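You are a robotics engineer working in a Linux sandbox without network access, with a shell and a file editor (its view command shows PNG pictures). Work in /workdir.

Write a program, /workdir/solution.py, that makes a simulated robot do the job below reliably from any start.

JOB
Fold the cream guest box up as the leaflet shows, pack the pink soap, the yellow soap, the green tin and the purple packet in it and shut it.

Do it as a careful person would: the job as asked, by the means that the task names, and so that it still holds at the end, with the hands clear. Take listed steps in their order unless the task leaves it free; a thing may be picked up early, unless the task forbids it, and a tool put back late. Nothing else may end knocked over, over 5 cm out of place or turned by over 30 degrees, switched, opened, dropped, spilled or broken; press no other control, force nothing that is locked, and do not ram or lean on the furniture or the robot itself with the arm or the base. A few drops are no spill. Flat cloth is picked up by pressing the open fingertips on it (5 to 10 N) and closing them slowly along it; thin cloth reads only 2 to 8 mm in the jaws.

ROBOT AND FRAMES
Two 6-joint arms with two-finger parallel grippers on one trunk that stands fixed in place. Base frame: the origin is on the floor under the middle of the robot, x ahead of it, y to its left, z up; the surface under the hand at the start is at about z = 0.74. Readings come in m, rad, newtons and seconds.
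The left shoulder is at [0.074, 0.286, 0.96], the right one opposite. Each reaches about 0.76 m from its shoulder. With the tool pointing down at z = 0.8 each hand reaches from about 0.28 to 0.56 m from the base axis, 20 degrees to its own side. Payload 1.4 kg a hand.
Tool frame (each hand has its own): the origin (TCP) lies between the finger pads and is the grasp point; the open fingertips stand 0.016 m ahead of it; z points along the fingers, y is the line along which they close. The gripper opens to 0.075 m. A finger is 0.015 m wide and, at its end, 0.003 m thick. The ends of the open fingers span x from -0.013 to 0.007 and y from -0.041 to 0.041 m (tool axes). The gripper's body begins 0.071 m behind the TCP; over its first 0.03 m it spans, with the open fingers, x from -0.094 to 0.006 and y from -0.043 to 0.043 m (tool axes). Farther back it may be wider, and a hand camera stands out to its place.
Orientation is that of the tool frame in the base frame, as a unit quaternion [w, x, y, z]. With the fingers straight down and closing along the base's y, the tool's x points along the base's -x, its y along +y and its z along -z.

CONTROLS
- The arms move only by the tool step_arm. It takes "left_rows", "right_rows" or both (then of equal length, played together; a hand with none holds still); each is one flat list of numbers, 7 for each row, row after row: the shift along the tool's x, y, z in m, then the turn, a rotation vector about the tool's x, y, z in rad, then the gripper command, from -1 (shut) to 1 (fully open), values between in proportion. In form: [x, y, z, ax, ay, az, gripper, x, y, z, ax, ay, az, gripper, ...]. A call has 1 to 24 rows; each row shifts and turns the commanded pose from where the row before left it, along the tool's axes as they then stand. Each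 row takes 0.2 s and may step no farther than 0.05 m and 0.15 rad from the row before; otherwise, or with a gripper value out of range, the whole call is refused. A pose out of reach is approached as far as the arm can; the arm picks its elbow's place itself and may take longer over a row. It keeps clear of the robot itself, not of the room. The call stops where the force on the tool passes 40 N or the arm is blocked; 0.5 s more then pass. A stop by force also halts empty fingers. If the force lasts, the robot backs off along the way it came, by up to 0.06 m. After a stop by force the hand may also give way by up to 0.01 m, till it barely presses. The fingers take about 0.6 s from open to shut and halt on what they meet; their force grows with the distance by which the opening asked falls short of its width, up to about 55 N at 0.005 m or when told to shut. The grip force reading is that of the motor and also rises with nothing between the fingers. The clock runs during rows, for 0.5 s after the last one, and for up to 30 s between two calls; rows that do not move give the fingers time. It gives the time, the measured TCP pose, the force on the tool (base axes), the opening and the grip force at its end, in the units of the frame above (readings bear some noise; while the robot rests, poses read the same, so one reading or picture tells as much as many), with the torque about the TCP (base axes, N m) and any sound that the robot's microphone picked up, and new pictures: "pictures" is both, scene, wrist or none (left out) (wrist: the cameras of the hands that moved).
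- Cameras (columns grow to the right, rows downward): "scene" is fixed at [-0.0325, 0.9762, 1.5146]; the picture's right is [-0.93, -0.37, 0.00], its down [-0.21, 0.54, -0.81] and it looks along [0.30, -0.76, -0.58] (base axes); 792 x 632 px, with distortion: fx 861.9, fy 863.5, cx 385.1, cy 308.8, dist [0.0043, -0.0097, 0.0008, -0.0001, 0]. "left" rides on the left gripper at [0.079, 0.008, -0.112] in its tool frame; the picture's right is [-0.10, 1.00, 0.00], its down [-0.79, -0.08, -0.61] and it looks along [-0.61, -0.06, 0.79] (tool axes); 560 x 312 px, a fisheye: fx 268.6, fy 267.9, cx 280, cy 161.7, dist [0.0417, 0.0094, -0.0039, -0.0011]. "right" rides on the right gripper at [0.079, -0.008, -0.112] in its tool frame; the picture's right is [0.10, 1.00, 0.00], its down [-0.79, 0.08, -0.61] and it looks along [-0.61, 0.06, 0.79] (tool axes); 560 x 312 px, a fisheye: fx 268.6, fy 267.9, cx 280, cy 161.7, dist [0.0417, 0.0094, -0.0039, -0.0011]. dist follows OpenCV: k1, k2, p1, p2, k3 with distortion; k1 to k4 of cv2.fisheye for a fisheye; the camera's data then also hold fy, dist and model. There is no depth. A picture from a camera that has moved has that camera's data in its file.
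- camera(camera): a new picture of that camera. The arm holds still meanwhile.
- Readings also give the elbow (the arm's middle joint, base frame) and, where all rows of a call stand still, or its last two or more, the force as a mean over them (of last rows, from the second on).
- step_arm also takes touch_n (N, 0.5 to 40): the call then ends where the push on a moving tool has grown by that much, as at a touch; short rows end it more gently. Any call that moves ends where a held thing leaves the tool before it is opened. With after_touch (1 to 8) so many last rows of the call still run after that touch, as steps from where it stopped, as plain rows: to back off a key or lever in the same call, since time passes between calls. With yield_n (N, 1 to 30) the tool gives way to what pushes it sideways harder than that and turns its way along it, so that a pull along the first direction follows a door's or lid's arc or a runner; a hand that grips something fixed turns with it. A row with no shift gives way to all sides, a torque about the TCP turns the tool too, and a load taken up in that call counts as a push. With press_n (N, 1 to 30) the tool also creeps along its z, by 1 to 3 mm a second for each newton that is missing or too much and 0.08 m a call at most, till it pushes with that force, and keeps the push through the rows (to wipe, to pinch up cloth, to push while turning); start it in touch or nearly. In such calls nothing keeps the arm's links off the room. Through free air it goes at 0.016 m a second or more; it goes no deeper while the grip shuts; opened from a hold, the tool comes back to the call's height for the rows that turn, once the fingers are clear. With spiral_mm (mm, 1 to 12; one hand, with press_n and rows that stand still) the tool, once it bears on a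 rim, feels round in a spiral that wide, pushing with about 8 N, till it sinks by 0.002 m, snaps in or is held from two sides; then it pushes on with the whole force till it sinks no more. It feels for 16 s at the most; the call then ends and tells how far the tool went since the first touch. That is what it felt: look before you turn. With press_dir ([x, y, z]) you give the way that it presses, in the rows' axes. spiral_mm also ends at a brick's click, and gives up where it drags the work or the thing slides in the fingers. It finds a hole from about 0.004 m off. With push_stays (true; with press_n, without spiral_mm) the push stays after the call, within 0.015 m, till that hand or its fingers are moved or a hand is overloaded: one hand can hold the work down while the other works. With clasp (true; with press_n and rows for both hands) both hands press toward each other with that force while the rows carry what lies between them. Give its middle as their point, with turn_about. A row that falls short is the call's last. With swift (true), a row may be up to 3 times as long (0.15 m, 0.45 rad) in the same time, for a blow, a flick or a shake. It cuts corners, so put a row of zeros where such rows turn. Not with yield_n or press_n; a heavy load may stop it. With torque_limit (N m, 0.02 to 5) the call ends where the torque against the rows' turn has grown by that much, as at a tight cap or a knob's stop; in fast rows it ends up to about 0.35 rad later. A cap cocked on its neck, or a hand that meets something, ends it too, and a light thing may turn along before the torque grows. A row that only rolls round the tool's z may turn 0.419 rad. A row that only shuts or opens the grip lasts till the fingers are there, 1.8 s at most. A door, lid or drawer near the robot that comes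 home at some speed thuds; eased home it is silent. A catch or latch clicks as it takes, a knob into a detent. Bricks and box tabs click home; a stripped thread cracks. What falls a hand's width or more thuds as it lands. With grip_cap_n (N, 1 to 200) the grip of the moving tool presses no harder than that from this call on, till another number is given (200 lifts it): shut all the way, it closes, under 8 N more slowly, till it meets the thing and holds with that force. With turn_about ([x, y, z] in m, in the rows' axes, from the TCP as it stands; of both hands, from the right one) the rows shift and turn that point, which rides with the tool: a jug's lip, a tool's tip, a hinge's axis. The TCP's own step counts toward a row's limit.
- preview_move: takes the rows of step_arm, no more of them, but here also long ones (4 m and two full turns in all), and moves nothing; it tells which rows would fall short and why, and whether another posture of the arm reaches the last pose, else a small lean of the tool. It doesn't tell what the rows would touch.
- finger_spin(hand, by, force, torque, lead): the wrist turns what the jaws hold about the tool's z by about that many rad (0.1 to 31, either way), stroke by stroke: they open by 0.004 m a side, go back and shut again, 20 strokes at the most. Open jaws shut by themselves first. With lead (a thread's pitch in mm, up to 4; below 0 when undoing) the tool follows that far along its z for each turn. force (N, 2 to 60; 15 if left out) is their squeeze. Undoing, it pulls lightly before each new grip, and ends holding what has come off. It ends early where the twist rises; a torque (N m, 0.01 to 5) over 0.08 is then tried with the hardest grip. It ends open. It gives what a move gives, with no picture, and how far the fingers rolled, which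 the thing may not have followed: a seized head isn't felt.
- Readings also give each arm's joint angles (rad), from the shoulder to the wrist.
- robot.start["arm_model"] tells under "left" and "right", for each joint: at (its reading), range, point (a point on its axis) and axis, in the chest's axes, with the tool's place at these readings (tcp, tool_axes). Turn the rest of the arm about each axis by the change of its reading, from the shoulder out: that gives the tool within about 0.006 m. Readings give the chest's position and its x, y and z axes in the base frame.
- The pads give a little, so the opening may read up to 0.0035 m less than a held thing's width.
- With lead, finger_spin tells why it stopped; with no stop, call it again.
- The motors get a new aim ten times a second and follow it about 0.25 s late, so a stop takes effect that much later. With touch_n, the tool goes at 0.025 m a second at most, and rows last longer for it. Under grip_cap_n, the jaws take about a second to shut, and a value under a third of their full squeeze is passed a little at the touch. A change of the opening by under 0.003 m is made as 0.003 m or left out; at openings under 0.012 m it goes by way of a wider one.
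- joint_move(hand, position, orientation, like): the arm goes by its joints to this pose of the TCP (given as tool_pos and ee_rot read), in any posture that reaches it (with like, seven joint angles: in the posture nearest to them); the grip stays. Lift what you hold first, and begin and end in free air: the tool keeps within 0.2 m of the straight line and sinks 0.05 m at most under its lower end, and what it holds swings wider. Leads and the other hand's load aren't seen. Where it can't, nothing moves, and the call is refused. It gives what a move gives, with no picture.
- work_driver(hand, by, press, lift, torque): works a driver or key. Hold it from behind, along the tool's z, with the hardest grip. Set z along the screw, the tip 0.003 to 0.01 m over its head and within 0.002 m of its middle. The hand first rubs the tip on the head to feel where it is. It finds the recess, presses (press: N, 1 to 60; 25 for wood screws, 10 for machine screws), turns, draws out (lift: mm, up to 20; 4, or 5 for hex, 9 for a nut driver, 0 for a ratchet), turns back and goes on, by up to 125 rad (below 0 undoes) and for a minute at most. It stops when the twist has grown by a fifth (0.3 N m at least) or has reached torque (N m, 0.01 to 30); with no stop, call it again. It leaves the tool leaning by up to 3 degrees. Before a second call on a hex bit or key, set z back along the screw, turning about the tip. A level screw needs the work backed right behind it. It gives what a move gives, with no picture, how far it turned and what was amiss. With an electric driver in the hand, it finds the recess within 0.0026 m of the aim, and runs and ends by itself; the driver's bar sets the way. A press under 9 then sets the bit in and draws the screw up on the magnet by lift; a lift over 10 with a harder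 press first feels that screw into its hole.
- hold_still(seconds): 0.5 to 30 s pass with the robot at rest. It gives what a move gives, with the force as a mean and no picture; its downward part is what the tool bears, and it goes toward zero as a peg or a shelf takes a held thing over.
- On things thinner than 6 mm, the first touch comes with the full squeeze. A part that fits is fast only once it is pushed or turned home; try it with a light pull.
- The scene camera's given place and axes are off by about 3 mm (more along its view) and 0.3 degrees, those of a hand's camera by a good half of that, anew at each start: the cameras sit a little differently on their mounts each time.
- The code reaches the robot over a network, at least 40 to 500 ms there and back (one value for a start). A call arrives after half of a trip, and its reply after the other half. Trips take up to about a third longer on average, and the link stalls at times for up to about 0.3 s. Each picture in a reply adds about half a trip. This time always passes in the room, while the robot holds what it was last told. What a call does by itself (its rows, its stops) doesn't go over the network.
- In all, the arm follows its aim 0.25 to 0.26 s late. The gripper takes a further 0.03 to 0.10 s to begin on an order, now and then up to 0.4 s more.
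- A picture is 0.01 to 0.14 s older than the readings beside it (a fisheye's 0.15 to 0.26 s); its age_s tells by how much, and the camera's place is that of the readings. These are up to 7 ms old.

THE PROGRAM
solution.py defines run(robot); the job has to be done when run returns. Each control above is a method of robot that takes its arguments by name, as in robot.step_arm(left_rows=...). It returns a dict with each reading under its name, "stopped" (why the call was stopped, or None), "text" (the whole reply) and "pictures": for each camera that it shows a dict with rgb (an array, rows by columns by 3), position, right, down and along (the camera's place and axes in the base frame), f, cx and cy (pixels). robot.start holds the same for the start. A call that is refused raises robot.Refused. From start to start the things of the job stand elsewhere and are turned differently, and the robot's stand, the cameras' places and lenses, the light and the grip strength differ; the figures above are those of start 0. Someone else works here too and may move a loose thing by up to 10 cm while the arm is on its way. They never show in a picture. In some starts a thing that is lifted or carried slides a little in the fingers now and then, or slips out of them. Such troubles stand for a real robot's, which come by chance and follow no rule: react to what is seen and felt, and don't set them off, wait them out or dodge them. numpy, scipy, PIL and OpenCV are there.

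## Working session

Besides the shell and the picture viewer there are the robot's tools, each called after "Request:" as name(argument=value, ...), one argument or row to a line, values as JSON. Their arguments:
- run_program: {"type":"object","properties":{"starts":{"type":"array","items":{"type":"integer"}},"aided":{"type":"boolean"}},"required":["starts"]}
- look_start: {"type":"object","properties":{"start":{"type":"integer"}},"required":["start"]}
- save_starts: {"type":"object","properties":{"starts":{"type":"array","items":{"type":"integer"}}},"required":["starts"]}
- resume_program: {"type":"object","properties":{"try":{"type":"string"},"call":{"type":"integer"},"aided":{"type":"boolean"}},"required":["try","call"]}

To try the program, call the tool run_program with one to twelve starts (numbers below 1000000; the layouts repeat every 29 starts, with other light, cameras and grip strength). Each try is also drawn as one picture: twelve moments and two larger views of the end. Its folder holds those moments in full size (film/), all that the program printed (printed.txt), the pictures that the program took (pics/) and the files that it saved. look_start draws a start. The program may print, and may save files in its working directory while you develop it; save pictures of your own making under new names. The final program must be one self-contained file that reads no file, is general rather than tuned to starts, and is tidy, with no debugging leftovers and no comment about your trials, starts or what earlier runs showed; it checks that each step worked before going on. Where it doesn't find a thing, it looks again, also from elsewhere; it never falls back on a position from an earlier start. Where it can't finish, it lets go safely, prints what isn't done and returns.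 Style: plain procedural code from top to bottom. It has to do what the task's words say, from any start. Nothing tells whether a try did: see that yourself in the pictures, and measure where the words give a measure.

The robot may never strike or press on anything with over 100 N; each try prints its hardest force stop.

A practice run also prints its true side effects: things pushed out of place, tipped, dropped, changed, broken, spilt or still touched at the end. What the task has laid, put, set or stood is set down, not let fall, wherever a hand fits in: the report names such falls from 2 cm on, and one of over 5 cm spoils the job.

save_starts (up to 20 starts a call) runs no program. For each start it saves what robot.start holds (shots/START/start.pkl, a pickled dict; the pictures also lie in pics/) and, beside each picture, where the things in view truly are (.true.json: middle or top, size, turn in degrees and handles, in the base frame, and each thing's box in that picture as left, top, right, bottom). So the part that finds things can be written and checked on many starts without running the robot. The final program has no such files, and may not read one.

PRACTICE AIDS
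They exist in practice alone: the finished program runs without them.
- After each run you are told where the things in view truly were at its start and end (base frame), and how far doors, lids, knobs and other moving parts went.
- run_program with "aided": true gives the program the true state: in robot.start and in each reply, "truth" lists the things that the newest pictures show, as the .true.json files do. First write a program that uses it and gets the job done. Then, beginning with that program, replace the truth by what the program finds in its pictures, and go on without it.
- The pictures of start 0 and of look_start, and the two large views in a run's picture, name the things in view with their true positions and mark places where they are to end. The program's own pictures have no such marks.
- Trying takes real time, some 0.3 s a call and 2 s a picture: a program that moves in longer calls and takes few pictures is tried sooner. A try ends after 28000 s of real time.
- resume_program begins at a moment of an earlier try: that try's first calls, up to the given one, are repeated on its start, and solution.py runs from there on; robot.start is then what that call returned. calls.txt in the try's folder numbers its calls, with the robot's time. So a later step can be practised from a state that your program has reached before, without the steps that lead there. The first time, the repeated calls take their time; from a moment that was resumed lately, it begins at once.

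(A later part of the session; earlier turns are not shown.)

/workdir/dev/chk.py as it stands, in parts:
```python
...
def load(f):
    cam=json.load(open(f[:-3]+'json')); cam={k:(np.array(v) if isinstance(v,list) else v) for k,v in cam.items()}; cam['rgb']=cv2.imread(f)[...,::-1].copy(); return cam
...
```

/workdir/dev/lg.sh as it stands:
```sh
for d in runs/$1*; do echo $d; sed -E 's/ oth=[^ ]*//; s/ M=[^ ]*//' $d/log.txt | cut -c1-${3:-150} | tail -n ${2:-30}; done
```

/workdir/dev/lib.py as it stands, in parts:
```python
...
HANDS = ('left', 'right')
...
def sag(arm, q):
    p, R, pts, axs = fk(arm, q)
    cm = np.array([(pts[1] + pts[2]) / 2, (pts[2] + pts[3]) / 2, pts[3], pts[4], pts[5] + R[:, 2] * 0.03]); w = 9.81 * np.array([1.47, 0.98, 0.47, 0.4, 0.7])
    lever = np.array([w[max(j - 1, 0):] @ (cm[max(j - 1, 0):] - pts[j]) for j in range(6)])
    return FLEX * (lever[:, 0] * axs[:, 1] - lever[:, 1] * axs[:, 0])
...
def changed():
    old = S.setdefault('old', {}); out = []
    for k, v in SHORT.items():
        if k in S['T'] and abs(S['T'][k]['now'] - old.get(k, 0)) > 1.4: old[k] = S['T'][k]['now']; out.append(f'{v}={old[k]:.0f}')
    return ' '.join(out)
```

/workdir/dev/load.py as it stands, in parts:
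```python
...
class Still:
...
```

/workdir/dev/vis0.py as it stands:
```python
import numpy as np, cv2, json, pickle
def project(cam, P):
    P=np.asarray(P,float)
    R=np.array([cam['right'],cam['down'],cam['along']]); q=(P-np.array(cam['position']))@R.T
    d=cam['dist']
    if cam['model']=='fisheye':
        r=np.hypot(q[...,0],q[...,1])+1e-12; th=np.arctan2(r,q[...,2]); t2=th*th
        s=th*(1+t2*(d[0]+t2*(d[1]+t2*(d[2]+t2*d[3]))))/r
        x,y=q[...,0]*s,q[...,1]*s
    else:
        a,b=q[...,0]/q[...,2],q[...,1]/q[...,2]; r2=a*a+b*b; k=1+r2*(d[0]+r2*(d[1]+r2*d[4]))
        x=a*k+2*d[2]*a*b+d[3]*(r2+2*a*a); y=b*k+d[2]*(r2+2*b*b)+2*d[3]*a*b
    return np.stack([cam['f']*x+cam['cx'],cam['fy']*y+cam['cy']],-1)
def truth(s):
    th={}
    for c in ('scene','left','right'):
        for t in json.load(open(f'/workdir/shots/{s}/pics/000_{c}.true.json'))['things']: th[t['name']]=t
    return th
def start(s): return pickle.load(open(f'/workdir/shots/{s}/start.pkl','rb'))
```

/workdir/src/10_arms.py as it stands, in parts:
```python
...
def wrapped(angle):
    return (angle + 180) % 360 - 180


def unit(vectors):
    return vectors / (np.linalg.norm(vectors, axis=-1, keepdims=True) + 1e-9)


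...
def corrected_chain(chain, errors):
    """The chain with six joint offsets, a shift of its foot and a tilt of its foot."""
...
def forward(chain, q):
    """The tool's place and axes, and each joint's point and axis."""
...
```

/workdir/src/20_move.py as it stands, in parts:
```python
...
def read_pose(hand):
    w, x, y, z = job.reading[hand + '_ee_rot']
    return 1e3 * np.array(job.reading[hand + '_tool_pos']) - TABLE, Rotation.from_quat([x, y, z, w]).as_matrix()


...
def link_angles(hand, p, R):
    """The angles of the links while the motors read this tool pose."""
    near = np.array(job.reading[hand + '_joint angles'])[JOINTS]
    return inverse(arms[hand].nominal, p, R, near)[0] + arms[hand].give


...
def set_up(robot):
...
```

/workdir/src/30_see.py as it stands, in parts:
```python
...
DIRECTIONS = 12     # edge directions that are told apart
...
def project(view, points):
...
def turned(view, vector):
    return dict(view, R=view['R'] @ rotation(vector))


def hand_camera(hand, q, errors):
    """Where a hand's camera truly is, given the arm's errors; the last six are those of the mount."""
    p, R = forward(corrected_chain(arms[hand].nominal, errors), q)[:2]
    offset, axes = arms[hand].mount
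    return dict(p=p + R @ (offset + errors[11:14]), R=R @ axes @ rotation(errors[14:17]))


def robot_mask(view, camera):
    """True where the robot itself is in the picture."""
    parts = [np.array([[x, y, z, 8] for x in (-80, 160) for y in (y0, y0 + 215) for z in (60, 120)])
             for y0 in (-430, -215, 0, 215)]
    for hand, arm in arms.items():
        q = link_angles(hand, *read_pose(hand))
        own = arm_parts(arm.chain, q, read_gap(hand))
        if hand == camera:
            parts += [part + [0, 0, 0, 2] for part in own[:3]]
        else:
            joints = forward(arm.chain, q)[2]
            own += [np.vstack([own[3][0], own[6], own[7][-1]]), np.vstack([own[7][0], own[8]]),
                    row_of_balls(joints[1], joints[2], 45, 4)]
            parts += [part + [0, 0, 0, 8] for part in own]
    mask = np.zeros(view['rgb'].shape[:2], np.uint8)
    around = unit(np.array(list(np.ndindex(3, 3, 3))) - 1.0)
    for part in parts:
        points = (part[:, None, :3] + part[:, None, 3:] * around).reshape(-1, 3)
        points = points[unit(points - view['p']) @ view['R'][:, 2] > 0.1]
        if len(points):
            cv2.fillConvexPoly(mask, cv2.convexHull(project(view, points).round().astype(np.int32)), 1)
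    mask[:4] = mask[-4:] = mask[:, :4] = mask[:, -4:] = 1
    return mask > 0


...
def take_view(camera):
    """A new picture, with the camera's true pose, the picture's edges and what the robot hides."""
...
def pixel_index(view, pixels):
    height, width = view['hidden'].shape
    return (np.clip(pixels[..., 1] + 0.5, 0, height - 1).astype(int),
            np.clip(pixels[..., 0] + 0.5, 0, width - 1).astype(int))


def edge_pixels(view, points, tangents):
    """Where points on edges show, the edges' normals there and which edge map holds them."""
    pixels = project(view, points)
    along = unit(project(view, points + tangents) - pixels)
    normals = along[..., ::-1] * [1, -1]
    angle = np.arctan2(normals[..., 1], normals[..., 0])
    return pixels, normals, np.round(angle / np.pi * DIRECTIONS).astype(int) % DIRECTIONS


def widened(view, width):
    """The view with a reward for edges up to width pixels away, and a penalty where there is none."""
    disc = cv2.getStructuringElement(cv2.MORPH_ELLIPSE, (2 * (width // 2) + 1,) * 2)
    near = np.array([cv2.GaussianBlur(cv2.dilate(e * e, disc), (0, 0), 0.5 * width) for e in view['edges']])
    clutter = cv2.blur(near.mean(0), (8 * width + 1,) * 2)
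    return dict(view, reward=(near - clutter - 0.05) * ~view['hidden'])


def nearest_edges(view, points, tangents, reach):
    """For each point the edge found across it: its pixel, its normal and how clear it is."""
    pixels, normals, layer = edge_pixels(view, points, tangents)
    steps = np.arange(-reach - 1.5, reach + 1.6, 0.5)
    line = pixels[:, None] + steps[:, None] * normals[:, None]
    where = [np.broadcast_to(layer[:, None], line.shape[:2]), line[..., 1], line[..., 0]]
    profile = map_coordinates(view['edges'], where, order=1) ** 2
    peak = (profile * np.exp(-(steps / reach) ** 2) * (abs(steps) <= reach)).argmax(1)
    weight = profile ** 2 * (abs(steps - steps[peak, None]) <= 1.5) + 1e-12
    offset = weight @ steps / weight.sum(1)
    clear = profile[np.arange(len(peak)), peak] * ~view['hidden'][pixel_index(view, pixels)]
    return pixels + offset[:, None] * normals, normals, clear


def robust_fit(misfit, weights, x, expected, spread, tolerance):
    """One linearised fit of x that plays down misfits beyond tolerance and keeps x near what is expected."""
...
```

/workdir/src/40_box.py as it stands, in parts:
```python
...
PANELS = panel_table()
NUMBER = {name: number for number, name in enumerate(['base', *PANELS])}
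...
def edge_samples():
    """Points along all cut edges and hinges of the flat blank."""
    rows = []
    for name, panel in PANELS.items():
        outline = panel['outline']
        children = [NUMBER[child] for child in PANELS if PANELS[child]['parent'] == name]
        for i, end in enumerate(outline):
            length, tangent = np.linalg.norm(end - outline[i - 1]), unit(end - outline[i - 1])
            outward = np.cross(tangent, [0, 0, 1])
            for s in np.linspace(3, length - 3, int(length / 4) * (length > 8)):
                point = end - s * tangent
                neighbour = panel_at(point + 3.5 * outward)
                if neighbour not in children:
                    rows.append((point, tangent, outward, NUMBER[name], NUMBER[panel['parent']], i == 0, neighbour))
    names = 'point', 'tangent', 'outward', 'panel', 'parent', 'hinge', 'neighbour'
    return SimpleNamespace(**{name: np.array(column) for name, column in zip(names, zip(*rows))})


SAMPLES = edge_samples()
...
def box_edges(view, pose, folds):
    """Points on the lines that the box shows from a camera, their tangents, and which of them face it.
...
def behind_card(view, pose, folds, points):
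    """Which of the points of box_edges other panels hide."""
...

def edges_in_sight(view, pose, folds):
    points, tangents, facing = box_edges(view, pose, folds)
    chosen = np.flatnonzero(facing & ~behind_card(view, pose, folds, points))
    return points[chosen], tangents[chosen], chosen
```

View /workdir/v/a.jpg

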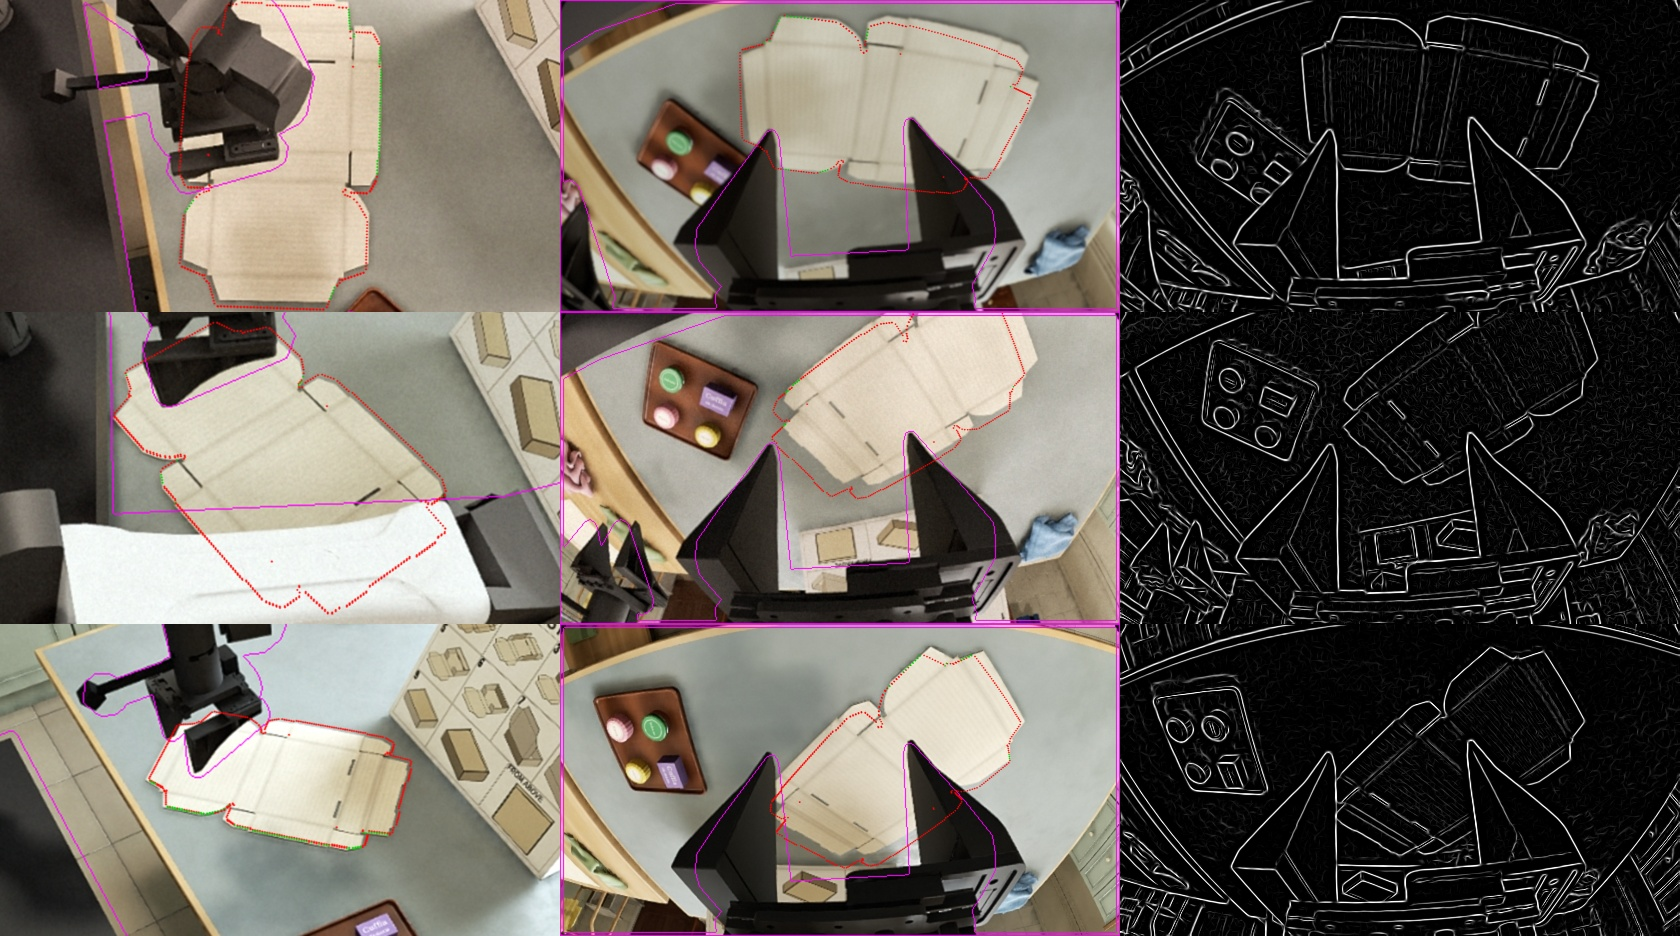

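```bash
cd /workdir/src; python3 - <<'E'
import re
s=open('30_see.py').read()
s=s.replace("parts += [part + [0, 0, 0, 2] for part in own[:3]]","parts += [part * [1, 1, 1, 1.6] + [0, 0, 0, 1] for part in own[:3]]")
s=s.replace('''    """Where points on edges show, the edges' normals there and which edge map holds them."""
    pixels = project(view, points)
    along = unit(project(view, points + tangents) - pixels)
    normals = along[..., ::-1] * [1, -1]
    angle = np.arctan2(normals[..., 1], normals[..., 0])
    return pixels, normals, np.round(angle / np.pi * DIRECTIONS).astype(int) % DIRECTIONS
''','''    """Where points on edges show, their normals, the edge map that holds them and how much they count."""
    pixels = project(view, points)
    along = project(view, points + tangents) - pixels
    length = np.hypot(along[..., 0], along[..., 1]) + 1e-9
    normals = along[..., ::-1] * [1, -1] / length[..., None]
    layer = np.round(np.arctan2(normals[..., 1], normals[..., 0]) / np.pi * DIRECTIONS).astype(int) % DIRECTIONS
    return pixels, normals, layer, np.minimum(length, 1) * ~view['hidden'][pixel_index(view, pixels)]
''')
s=s.replace('''    return dict(view, reward=(near - clutter - 0.05) * ~view['hidden'])
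''','''    return dict(view, reward=near - clutter - 0.08)


def edge_reward(view, points, tangents):
    pixels, _, layer, share = edge_pixels(view, points, tangents)
    return (view['reward'][(layer, *pixel_index(view, pixels))] * share).sum(-1)
''')
s=s.replace("    pixels, normals, layer = edge_pixels(view, points, tangents)\n    steps","    pixels, normals, layer, share = edge_pixels(view, points, tangents)\n    steps")
s=s.replace("""    clear = profile[np.arange(len(peak)), peak] * ~view['hidden'][pixel_index(view, pixels)]
    return pixels + offset[:, None] * normals, normals, clear""","""    return pixels + offset[:, None] * normals, normals, profile[np.arange(len(peak)), peak] * share""")
open('30_see.py','w').write(s)
s=open('40_box.py').read()
s=s.replace("np.linspace(3, length - 3, int(length / 4) * (length > 8))","np.linspace(4, length - 4, int(length / 4 - 0.5) * (length > 9))")
s=s.replace('''def edges_in_sight(view, pose, folds):
    points, tangents, facing = box_edges(view, pose, folds)
    chosen = np.flatnonzero(facing & ~behind_card(view, pose, folds, points))
''','''def hangs_on(name, others):
    return name in others or name in PANELS and hangs_on(PANELS[name]['parent'], others)


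def edges_in_sight(view, pose, folds, without=()):
    points, tangents, facing = box_edges(view, pose, folds)
    wanted = np.array([not hangs_on(name, without) for name in NUMBER])[np.tile(SAMPLES.panel, 2)]
    chosen = np.flatnonzero(wanted & facing & ~behind_card(view, pose, folds, points))
''')
s+='''

# ---------------------------------------------------------------------------------- seeing the box

def search_pose(views, pose, folds, without, reach, step, yaw_reach):
    """The pose on a grid round pose at which the box's edges meet those of the pictures best."""
    views = [widened(view, max(2, round(step * (1.5 if view['fisheye'] else 1)))) for view in views]
    offsets = np.arange(-reach, reach + 0.1, step)
    shifts = np.array([(x, y, 0) for x in offsets for y in offsets])
    stride = 2 + step // 3
    best, best_reward = pose, -np.inf
    for yaw in np.arange(-yaw_reach, yaw_reach + 0.1, step / 2):
        reward = -(np.linalg.norm(shifts, axis=1) / reach + abs(yaw) / yaw_reach)
        for view in views:
            points, tangents, _ = edges_in_sight(view, pose + [0, 0, yaw], folds, without)
            reward += stride * edge_reward(view, points[::stride] + shifts[:, None], tangents[::stride])
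        if reward.max() > best_reward:
            best, best_reward = pose + shifts[reward.argmax()] + [0, 0, yaw], reward.max()
    return best


def search_fold(views, pose, folds, name, span, without):
    angles = np.arange(span[0], span[1] + 0.1, 1.0 if name in ('back wall', 'lid') else 2.0)
    rewards = [sum(edge_reward(view, *edges_in_sight(view, pose, {**folds, name: angle}, without)[:2])
                   for view in views) - 0.01 * abs(angle - folds[name]) for angle in angles]
    return angles[np.argmax(rewards)]


def refine_box(views, pose, folds, spreads, reaches, without=()):
    """Fit the pose and the folds named in spreads; also tell how many edge points are in sight and found."""
    def unpack(x):
        slips = x[3 + len(spreads):].reshape(-1, 2)
        return (x[:3], {**folds, **dict(zip(spreads, x[3:]))},
                [turned(view, [*slip, 0]) for view, slip in zip(views, slips)])

    def misfit(x):
        x_pose, x_folds, x_views = unpack(x)
        return np.concatenate([((project(view, box_edges(view, x_pose, x_folds)[0][chosen]) - pixels) * normals).sum(1)
                               for view, (chosen, pixels, normals) in zip(x_views, matches)])

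    x = expected = np.r_[pose, [folds[name] for name in spreads], np.zeros(2 * len(views))]
    spread = np.r_[10, 10, 5, list(spreads.values()), 3e-4, 3e-4, np.full(2 * len(views) - 2, 6e-4)]
    for reach in reaches:
        now_pose, now_folds, now_views = unpack(x)
        matches, clear, share = [], [], []
        for view in now_views:
            points, tangents, chosen = edges_in_sight(view, now_pose, now_folds, without)
            pixels, normals, clearness = nearest_edges(view, points, tangents, reach)
            matches.append((chosen, pixels, normals))
            clear = np.r_[clear, clearness]
            share = np.r_[share, edge_pixels(view, points, tangents)[3]]
        x = robust_fit(misfit, 2 * clear, x, expected, spread, 0.4 * reach)
    found = share @ ((abs(misfit(x)) < 1.3) & (clear > 0.12 * share))
    return (*unpack(x)[:2], share.sum(), found)


def fit_box(views, loose, reach, step, yaw_reach):
    """Find the box near where it was; loose gives the span of each fold that may have changed."""
    folds, waiting = dict(box.folds), list(loose)
    pose = search_pose(views, box.pose, folds, waiting, reach, step, yaw_reach)
    if step > 3:
        pose = search_pose(views, pose, folds, waiting, 12, 2, 5)
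    pose = refine_box(views, pose, folds, {}, (4, 2.5), waiting)[0]
    fine = [widened(view, 2) for view in views]
    while waiting:
        name = waiting.pop(0)
        folds[name] = search_fold(fine, pose, folds, name, loose[name], waiting)
    spreads = {name: 6 if name in loose else 3 for name in PANELS if name in loose or folds[name] != 0}
    return refine_box(views, pose, folds, spreads, (3, 2, 2))


# ---------------------------------------------------------------------------------- calibration

def match_blank(view):
    """Pair points on the flat blank's rim with pixels, though the camera's pose is some degrees off."""
    points, tangents, _ = edges_in_sight(view, box.pose, box.folds)
    wide = widened(view, 5)
    shifts = np.array([(u, v) for u in range(-48, 49, 3) for v in range(-48, 49, 3)])
    best, best_reward = view, -np.inf
    for roll in np.radians(np.arange(-8, 9, 2)):
        pixels, _, layer, _ = edge_pixels(turned(view, [0, 0, roll]), points[::2], tangents[::2])
        index = pixel_index(view, pixels + shifts[:, None])
        reward = (wide['reward'][(layer, *index)] * ~view['hidden'][index]).sum(1)
        if reward.max() > best_reward:
            u, v = shifts[reward.argmax()] / view['focal']
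            best, best_reward = turned(turned(view, [0, 0, roll]), [v, -u, 0]), reward.max()

    def moved(x):
        return dict(turned(best, x[3:]), p=best['p'] + x[:3])

    def misfit(x):
        return ((project(moved(x), points) - pixels) * normals).sum(1)

    x = np.zeros(6)
    for reach in (10, 8, 6, 4, 3, 2.5, 2, 2):
        pixels, normals, clear = nearest_edges(moved(x), points, tangents, reach)
        x = robust_fit(misfit, clear, x, np.zeros(6), np.array([15, 15, 15, 0.1, 0.1, 0.1]), 0.3 * reach)
    good = (abs(misfit(x)) < 1.3) & (clear > 0.1)
    if good.sum() < max(60, 0.55 * (edge_pixels(moved(x), points, tangents)[3] > 0).sum()):
        return None
    lens = {key: view[key] for key in ('focal', 'centre', 'dist', 'fisheye', 'q')}
    return dict(lens, points=points[good], pixels=pixels[good], normals=normals[good], clear=clear[good])


def fit_arm(hand, sightings):
    """Find the arm's errors from its sightings of the blank, and use them from now on."""
    def misfit(errors):
        return np.concatenate([((project({**s, **hand_camera(hand, s['q'], errors)}, s['points']) - s['pixels'])
                                * s['normals']).sum(1) for s in sightings])

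    arm = arms[hand]
    spread = np.array([0.02, 0.015, 0.015, 0.06, 0.05, 0.05, 15, 15, 5, 0.02, 0.02] + [1.5] * 3 + [0.003] * 3)
    weights = 0.1 * np.concatenate([s['clear'] for s in sightings])
    for tolerance in (50, 3, 1):
        arm.errors = robust_fit(misfit, weights, arm.errors, np.zeros(17), spread, tolerance)
    arm.chain = corrected_chain(arm.nominal, arm.errors)
    return np.median(abs(misfit(arm.errors)))
'''
open('40_box.py','w').write(s)
E
cd /workdir; cat > /tmp/t.py <<'E'
exec(open('/workdir/dev/load.py').read())
CAL=eval(open('dev/lib.py').read().split('CAL = ')[1].split('\nFLEX')[0])
for s in (0,6,26,7):
    st,data=pickle.load(open(f'runs/004_start{s}/cal.pkl','rb')); r=Still(st); set_up(r); b=truth(s)['cream guest box']; box.pose=np.r_[np.array(b['centre'][:2])*1e3,b['yaw']]
    for hand in HANDS:
        sg=[]; o=[]; t=time.time()
        for h,cmd,rep in data:
            if h!=hand: continue
            job.reading=r.r=rep; a=arms[h]; q0=a.q; a.q=link_angles(h,*read_pose(h)); a.give=sag(a.nominal,a.q)-PLAY*np.sign(a.q-q0)
            m=match_blank(take_view(h))
            if m: sg.append(m); res=fit_arm(h,sg)
            o.append(len(m['clear']) if m else 0)
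            if len(sg)==8 and m: e8=a.errors.copy()
        old=np.array(CAL[b['centre'][0]][hand])*([1e-3]*6+[1]*3+[1e-3]*2)
        tipf=lambda e,q:(lambda p,R,*_:p+R@FINGERTIP)(*forward(corrected_chain(a.nominal,e),q))
        d=np.array([tipf(a.errors,m['q'])-tipf(old,m['q']) for m in sg]); d8=np.array([tipf(a.errors,m['q'])-tipf(e8,m['q']) for m in sg])
        print(s,hand,o,round(res,2),round(time.time()-t)); print('    vs old',d.mean(0),d.std(0),'8 vs all',d8.mean(0),d8.std(0),'mount',a.errors[11:14])
E
python3 /tmp/t.py; cat > /tmp/t2.py <<'E'
exec(open('/workdir/dev/load.py').read())
for s in range(int(sys.argv[1]),40,2):
    r=Still(start(s)); set_up(r); b=truth(s)['cream guest box']; pose=np.r_[np.array(b['centre'][:2])*1e3,b['yaw']]
    t=time.time(); box.pose=np.array([450,140,0.]); p,f,n,k=fit_box([take_view('scene')],{},200,10,180); d=p-pose; d[2]=wrapped(d[2]); print(s,d,round(n),round(k/n,2),round(time.time()-t),end=' | ')
E
export OMP_NUM_THREADS=1 OPENBLAS_NUM_THREADS=1; python3 /tmp/t2.py 0 > /tmp/o0 & python3 /tmp/t2.py 1; wait; cat /tmp/o0
```

```text
0 left [112, 171, 162, 229, 183, 194, 194, 187, 170, 153, 146, 182, 141, 168, 211, 107, 126, 199, 122, 117] 0.27 5
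    vs old [ 0.5 -0.  -1.2] [0.3 0.3 0.1] 8 vs all [ 0.5 -0.6 -1.2] [0.1 0.1 0.2] mount [-0.1  0.5 -4.2]
0 right [157, 155, 99, 150, 169, 203, 174, 185, 131, 224, 200, 191, 139, 166, 129, 187, 150, 170, 134, 224] 0.27 5
    vs old [-0.1 -0.5  0. ] [0.1 0.2 0.2] 8 vs all [-0.5  0.6  0.8] [0.3 0.3 0.5] mount [-0.2  0.2  0.9]
6 left [116, 168, 153, 250, 185, 185, 131, 178, 166, 149, 156, 174, 159, 195, 122, 118, 199, 146, 120, 141] 0.29 5
    vs old [ 0.6  0.1 -1.3] [0.1 0.1 0.2] 8 vs all [-0.5  0.4  0.4] [0. 0. 0.] mount [-1.7 -0.6 -0. ]
6 right [157, 104, 164, 163, 205, 146, 185, 170, 181, 80, 118, 92, 179, 160, 121, 161, 141, 176, 183, 182] 0.29 5
    vs old [ 0.2  0.  -0.5] [0.2 0.3 0.2] 8 vs all [0.6 0.6 0.3] [0.1 0.1 0.2] mount [ 2.9 -0.2 -1.8]
26 left [96, 173, 150, 266, 184, 192, 141, 161, 160, 151, 176, 164, 210, 123, 112, 211, 152, 113, 131, 157] 0.27 5
    vs old [ 0.3  0.2 -0.8] [0.1 0.1 0.1] 8 vs all [ 0.   0.3 -0.1] [0.2 0.1 0.2] mount [-0.3 -0.4 -1.1]
26 right [153, 97, 160, 159, 203, 133, 184, 168, 179, 85, 113, 91, 180, 164, 115, 157, 121, 173, 177, 181] 0.26 5
    vs old [ 0.2  0.  -0.5] [0.2 0.1 0.1] 8 vs all [ 1.6  0.2 -0.2] [0.5 0.2 0.6] mount [ 1.4  0.7 -1.1]
7 left [122, 158, 122, 208, 181, 162, 112, 170, 164, 104, 141, 160, 138, 189, 133, 110, 202, 143, 124, 143] 0.23 6
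    vs old [ 0.6  0.2 -1.3] [0.2 0.1 0.2] 8 vs all [-0.  -0.  -0.5] [0.1 0.2 0.1] mount [-0.2 -0.9 -1.2]
7 right [150, 125, 146, 159, 192, 189, 161, 177, 158, 174, 107, 94, 63, 189, 186, 164, 100, 169, 150, 170] 0.24 5
    vs old [-0.4 -0.6  0.4] [0.3 0.2 0.2] 8 vs all [0.1 0.5 0.3] [0.2 0.3 0.3] mount [ 1.4 -1.4 -0.6]
1 [-2.8 -5.1 -0.1] 218 0.99 4 | 3 [4.9 1.  0.2] 245 0.98 3 | 5 [-5.1  0.2 -0. ] 232 0.99 3 | 7 [-7.1 11.  -0.4] 103 0.98 3 | 9 [ 3.4  0.9 -0.3] 315 0.76 2 | 11 [-5.8  1.4 -0.5] 161 0.99 3 | 13 [ 1.1 -3.6 -0.3] 273 0.97 3 | 15 [-1.4 -6.  -0.8] 239 0.99 2 | 17 [0.7 4.3 0.5] 372 0.78 3 | 19 [ 2.5 -5.2 -0.1] 192 0.98 3 | 21 [ 7.5 -1.5  0.3] 270 0.98 3 | 23 [-0.1  2.2  0.1] 337 0.94 3 | 25 [6.2 6.4 0.6] 273 0.99 3 | 27 [ 4.5 -2.  -0.3] 276 0.99 3 | 29 [ 5.2 -5.   0.2] 329 0.96 4 | 31 [-1.9 -0.4  0.7] 122 0.99 3 | 33 [4.6 5.3 0.3] 370 0.86 4 | 35 [-2.9 -1.2 -0.1] 88 0.95 3 | 37 [ -1.1 -13.3  -0.9] 202 0.99 3 | 39 [  6.7 -10.7   0.1] 207 0.98 3 | 0 [-2.2 -0.5 -0. ] 271 0.95 3 | 2 [ 3.2  2.3 -0. ] 320 0.99 3 | 4 [ 8.7 -0.7  0.6] 269 0.98 3 | 6 [ 6.2 -5.6 -0.5] 158 0.99 2 | 8 [ 0.  -3.6 -0.6] 324 0.96 3 | 10 [-2.8  2.9 -0.1] 273 0.97 3 | 12 [2.8 8.5 0.7] 166 1.0 3 | 14 [-2.5 -5.5 -0.7] 108 0.9 3 | 16 [ 4.9 -8.7  0.1] 266 0.97 3 | 18 [ 4.1 -1.9 -0.2] 92 0.9 3 | 20 [  1.4 -19.1  -0.4] 188 0.96 2 | 22 [9.1 4.7 0.6] 236 0.97 3 | 24 [1.4 8.6 0.3] 239 0.9 3 | 26 [-1.8 -0.3 -0.4] 178 0.99 2 | 28 [ 9.1 -4.   0.4] 252 0.98 3 | 30 [ 6.8 -6.5  0.1] 218 0.99 3 | 32 [2.3 2.1 0.4] 275 0.98 3 | 34 [-23.2   4.4   0. ] 139 0.78 3 | 36 [-2.4  7.4 -0.5] 166 0.98 3 | 38 [ 3.6 -0.5 -0.1] 203 0.98 3 | 
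```

```bash
cd /workdir; ls runs/054_start0 | head -20; for r in 051 053 054; do f=$(ls runs/${r}_start0/*.py 2>/dev/null | head -1); [ -n "$f" ] && sed -n '/^KEY\|^def main/,$p' $f; done; f=$(ls runs/050_start0/*.py | head -1); sed -n '/^KEY\|^def main/,$p' $f;  sh dev/lg.sh 049_start0 60 130; sh dev/lg.sh 050_start0 22 130
```

```text
calls.txt
film
film.png
log.txt
pics
printed.txt
solution.py
states.pkl
KEY=0.377
def main(robot):
    fake(.368,.148,-1); look('scene'); h='right'; frame(); G=lambda w,**k:go(**{h:w},**k)
    if type(robot).__name__=='Fake': pin('left',[-20,15],att(0,25,90),22); G([([-7,-52,17],fr(0,20),29)])
    G([(N,N,30),(N,),(N,)]); det('open',h); G([(aim(h)[0]+[0,0,55],)]); show('clear')
    go(left=[(aim('left')[0]+[0,0,25],)]); go(left=[(aim('left')[0]+[0,60,80],)]); sync('left','right'); travel('left',[0,180,90],att(90),40); look('scene'); show('free')
    pin('right',[10,25],att(-25,38,-110),18)
    for A in (('left','left lid wing',[-82.1,178],180,90,31.2),('left','right lid wing',[82.1,178],0,90,31.2),('left','lid flap',[0,228.7],90,0,30.3)):
        travel('left',[*A[2],100],att(A[4]),40); look('left'); log(A[1] in S['T']); S['T'].setdefault(A[1],dict(now=0))
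        try: stand(*A); over(*A)
        except RuntimeError as e: log('ERR',e); sync('left'); S['F']['left']=np.zeros(3); up('left')
    look('scene')
KEY=0.377; FROM='052_start0'; AT=583
def main(robot):
    lift_lid(); push_lid(120); robot.hold_still(seconds=8); go(left=[(lidp(b,b+15,98,x=30),N,N,[0,0,0]) for b in (80,60,45)]+[(lidp(45,60,124,x=30)+[0,30,40],)],speed=15); look('scene'); show('rest')
    unpin('right'); R=att(180,20,180); travel('right',[-68,-63,75],R,32); go(right=[([-68,-63,26],),(N,N,14),(N,),(N,N,5),(N,),(N,),(N,N,N,[0,0,-8])],speed=10); det('wall','right')
    push_lid(138); go(right=[(N,N,22,[0,0,0]),(N,),(N,),([-70,-63,54],),([-68,-100,60],),([-30,-190,90],att(150,20,180))],speed=15); look('scene','left')
    for t in (145,152,158,164,170,176,181): lid_to(t)
    for f in (4,8,14): lid_to(181,f)
    go(left=[(N,N,N,[0,0,0]),([30,-20,130],)]); show('off'); go(left=[([30,150,200],)]); look('scene'); robot.hold_still(seconds=5); look('scene'); show('end')
KEY=0.377; FROM='051_start0'; AT=499
def main(robot):
    A=('left','left lid wing',[-82.1,178],180,90,31.2); travel('left',[*A[2],100],att(A[4]),40); look('left'); over(*A,top=162)
    lift_lid(); push_lid(120); robot.hold_still(seconds=8); go(left=[(lidp(b,b+15,98,x=30),N,N,[0,0,0]) for b in (80,60,45)]+[(lidp(45,60,124,x=30)+[0,30,40],)],speed=15); look('scene','left'); show('rest')
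    unpin('right'); R=att(180,20,180); travel('right',[-68,-63,75],R,32); go(right=[(N,),([-68,-63,26],),(N,),(N,N,14),(N,),(N,N,5),(N,),(N,),(N,N,N,[0,0,-8])],speed=10); det('wall','right')
    push2(137); go(right=[(N,N,22,[0,0,0]),(N,),(N,),([-70,-63,54],),([-68,-100,60],),([-30,-190,90],att(150,20,180))],speed=15); look('scene','left')
    travel('right',[0,-180,100],att(90,50,-90),40); tuck()
    go(left=[([30,100,150],att(0))]); look('scene'); robot.hold_still(seconds=20); look('scene'); show('end')
KEY=0.377
def main(robot):
    fake(.368,.148,-1); look('scene'); h='right'; frame(); flapfns(h,[0,0],-90,0); G=lambda w,**k:go(**{h:w},**k)
    if type(robot).__name__=='Fake': pin('left',[-20,15],att(0,25,90),22); G([([-7,-52,17],fr(0,20),29)])
    p=aim(h)[0]; g0=S['gap'][h]; det('start',h)
    for g in (22,17,13.5,10): G([(p-[0,g0-g+0.,0]*np.array([1,.45,1]),N,g),(N,),(N,)]); det('cl',h)
    G([(N,N,6.8),(N,),(N,)]); det('cl',h)
    go(left=[(aim('left')[0]+[0,0,25],)]); go(left=[(aim('left')[0]+[0,40,80],)]); sync('left'); look('scene')
    R=att(80,28,45); S['side']['left']=0; go(left=[([77,30,90],R,0)]); go(left=[([77,-62,62],),(N,),([77,-62,50],)],speed=15); go(left=[([77,-62,44],)],speed=3)
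    for f in (4,8,12,17,22,27): go(left=[(N,N,N,[0,0,-f]),(N,)]); det('press')
    look('scene'); go(left=[(N,N,N,[0,0,0]),([77,-62,65],),([77,30,90],)]); show('off')
    S['side'][h]=0; G([(N,N,30),(N,),(N,)]); det('open',h); look('scene')
runs/049_start0
14 lift 34 ref=-81.1,-2.3,5.3 g=40.3/4 F=-4,1,25 box=2,-1 LS=42
28 grip ref=-91.5,0.0,29.9 g=2.6/19 F=1,1,-0 box=6,-1 LS=69
38 hold ref=-75.6,-0.2,33.8 g=2.0/55 F=-0,-1,1 box=14,-4 LS=86
47 pin r:71.3,-138.6,5.5 F-1,-3,19 LS=88
50 rolled 32 26 16 ref=-74.0,3.7,31.3 g=2.0/55 F=-4,4,5 box=0,0 LS=116
53 open ref=-66.4,2.8,22.2 g=22.3/1 F=-2,-0,3 box=0,0 LS=135
54 over [-61.1  -0.   20.8] ref=-65.4,2.5,20.0 g=25.3/0 F=-5,2,14 box=0,0 LS=140 lfe=-6 lbe=-6
72 set LS=87 lfe=-10 lbe=-10
87 top ref=-65.9,32.1,18.8 g=2.0/55 F=2,-2,0 box=0,0 LS=89 lbe=146 FW=-2
115 top ref=-66.7,-33.4,19.3 g=2.0/55 F=-2,-0,0 box=0,0 lfe=147 lbe=87
147 lift 34 ref=76.9,0.7,1.0 g=41.0/4 F=-0,-1,26 box=-2,-10 LS=87 RS=43 lfe=88 FW=0
159 grip ref=87.1,1.0,27.2 g=2.6/19 F=2,-0,1 box=-4,-1 RS=81
170 hold ref=79.5,-0.0,31.3 g=2.0/55 F=0,0,0 box=-9,-1 RS=88
177 pin r:-27.6,-139.3,3.3 F-1,-4,21 
180 rolled 31 26 16 ref=74.4,-0.4,29.3 g=2.0/55 F=1,-0,2 box=0,0 RS=116
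183 open ref=66.0,-1.2,21.8 g=22.3/1 F=2,0,6 box=0,0 RS=136 rfe=-2 rbe=-2
184 over [62.3  0.  20. ] ref=64.7,-1.5,20.6 g=22.3/0 F=5,-1,13 box=0,0 RS=140 rfe=-7 rbe=-7
202 set RS=86 rfe=-8 rbe=-8
217 top ref=66.9,-40.9,17.8 g=2.4/54 F=0,-4,2 box=10,1 RS=91 rfe=134 FW=-3
246 top ref=53.2,41.7,18.5 g=2.6/55 F=1,2,3 box=-7,2 RS=88 rfe=80 rbe=135 FW=0
282 lift 34 ref=-16.5,-98.2,4.0 g=46.6/5 F=0,-1,26 box=-0,1 RS=86 rbe=80 WT=27 IW=19
287 pinched WT=10 IW=6
292 pin l:-24.7,16.5,4.0 F-1,-0,26 
298 under 32 ref=1.0,-141.8,1.9 g=27.4/0 F=-1,-2,1 box=0,0 
300 grip ref=0.8,-126.8,25.4 g=2.6/22 F=1,-0,-1 box=0,0 FW=9 WT=22 IW=17
303 wt ref=0.6,-117.4,34.0 g=2.6/22 F=-2,-3,1 box=0,0 FW=12 WT=39 IW=22
305 rolled ref=0.6,-104.4,37.0 g=2.6/21 F=-1,-2,1 box=0,0 WT=67
307 up ref=-0.9,-78.9,66.7 g=2.6/21 F=1,-5,-1 box=0,0 RS=83 rfe=86 FW=72 WT=18 IW=1
311 let go rfe=80 FW=35 WT=33 IW=9
317 c ref=-8.6,-40.3,39.0 g=43.5/1 F=0,0,6 box=0,0 RS=88 rfe=89 FW=83 WT=87 IW=21
319 dn ref=-8.2,-42.0,30.8 g=43.5/3 F=-1,-1,7 box=0,0 LS=90 RS=90 lfe=89 FW=85 WT=90 IW=33
320 dn ref=-8.5,-46.6,21.2 g=40.8/2 F=-2,-2,6 box=0,0 FW=88 WT=98 IW=47
322 dn ref=-7.2,-51.8,17.3 g=29.4/2 F=-1,-1,6 box=0,0 IW=58
324 shut ref=-10.2,-59.8,16.0 g=8.8/20 F=2,-2,6 box=0,0 FW=90 WT=69 IW=111
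326 open FW=88 WT=75 IW=92
328 wide FW=86 WT=73 IW=77
329 clear LS=87 RS=87 lfe=88 rfe=84 FW=51 WT=54 IW=57
runs/050_start0
322 start ref=-9.2,-53.9,14.6 g=29.4/1 F=-1,-1,7 box=0,0 LS=90 RS=90 lfe=89 rfe=89 lbe=87 rbe=80 FW=88 WT=98 IW=58
324 cl ref=-8.6,-54.5,14.4 g=22.8/2 F=-0,4,5 box=0,-1 
326 cl ref=-8.8,-56.8,14.8 g=18.2/13 F=1,2,7 box=0,-1 LS=89 FW=90 WT=83 IW=78
328 cl ref=-9.1,-60.4,15.1 g=14.6/12 F=0,1,8 box=0,-1 RS=89 WT=73 IW=95
   !! ['heard: click, click', 'stopped in row 3 (right hand): the held thing left the tool; the commanded pose is now the measured
ERR stopped
```

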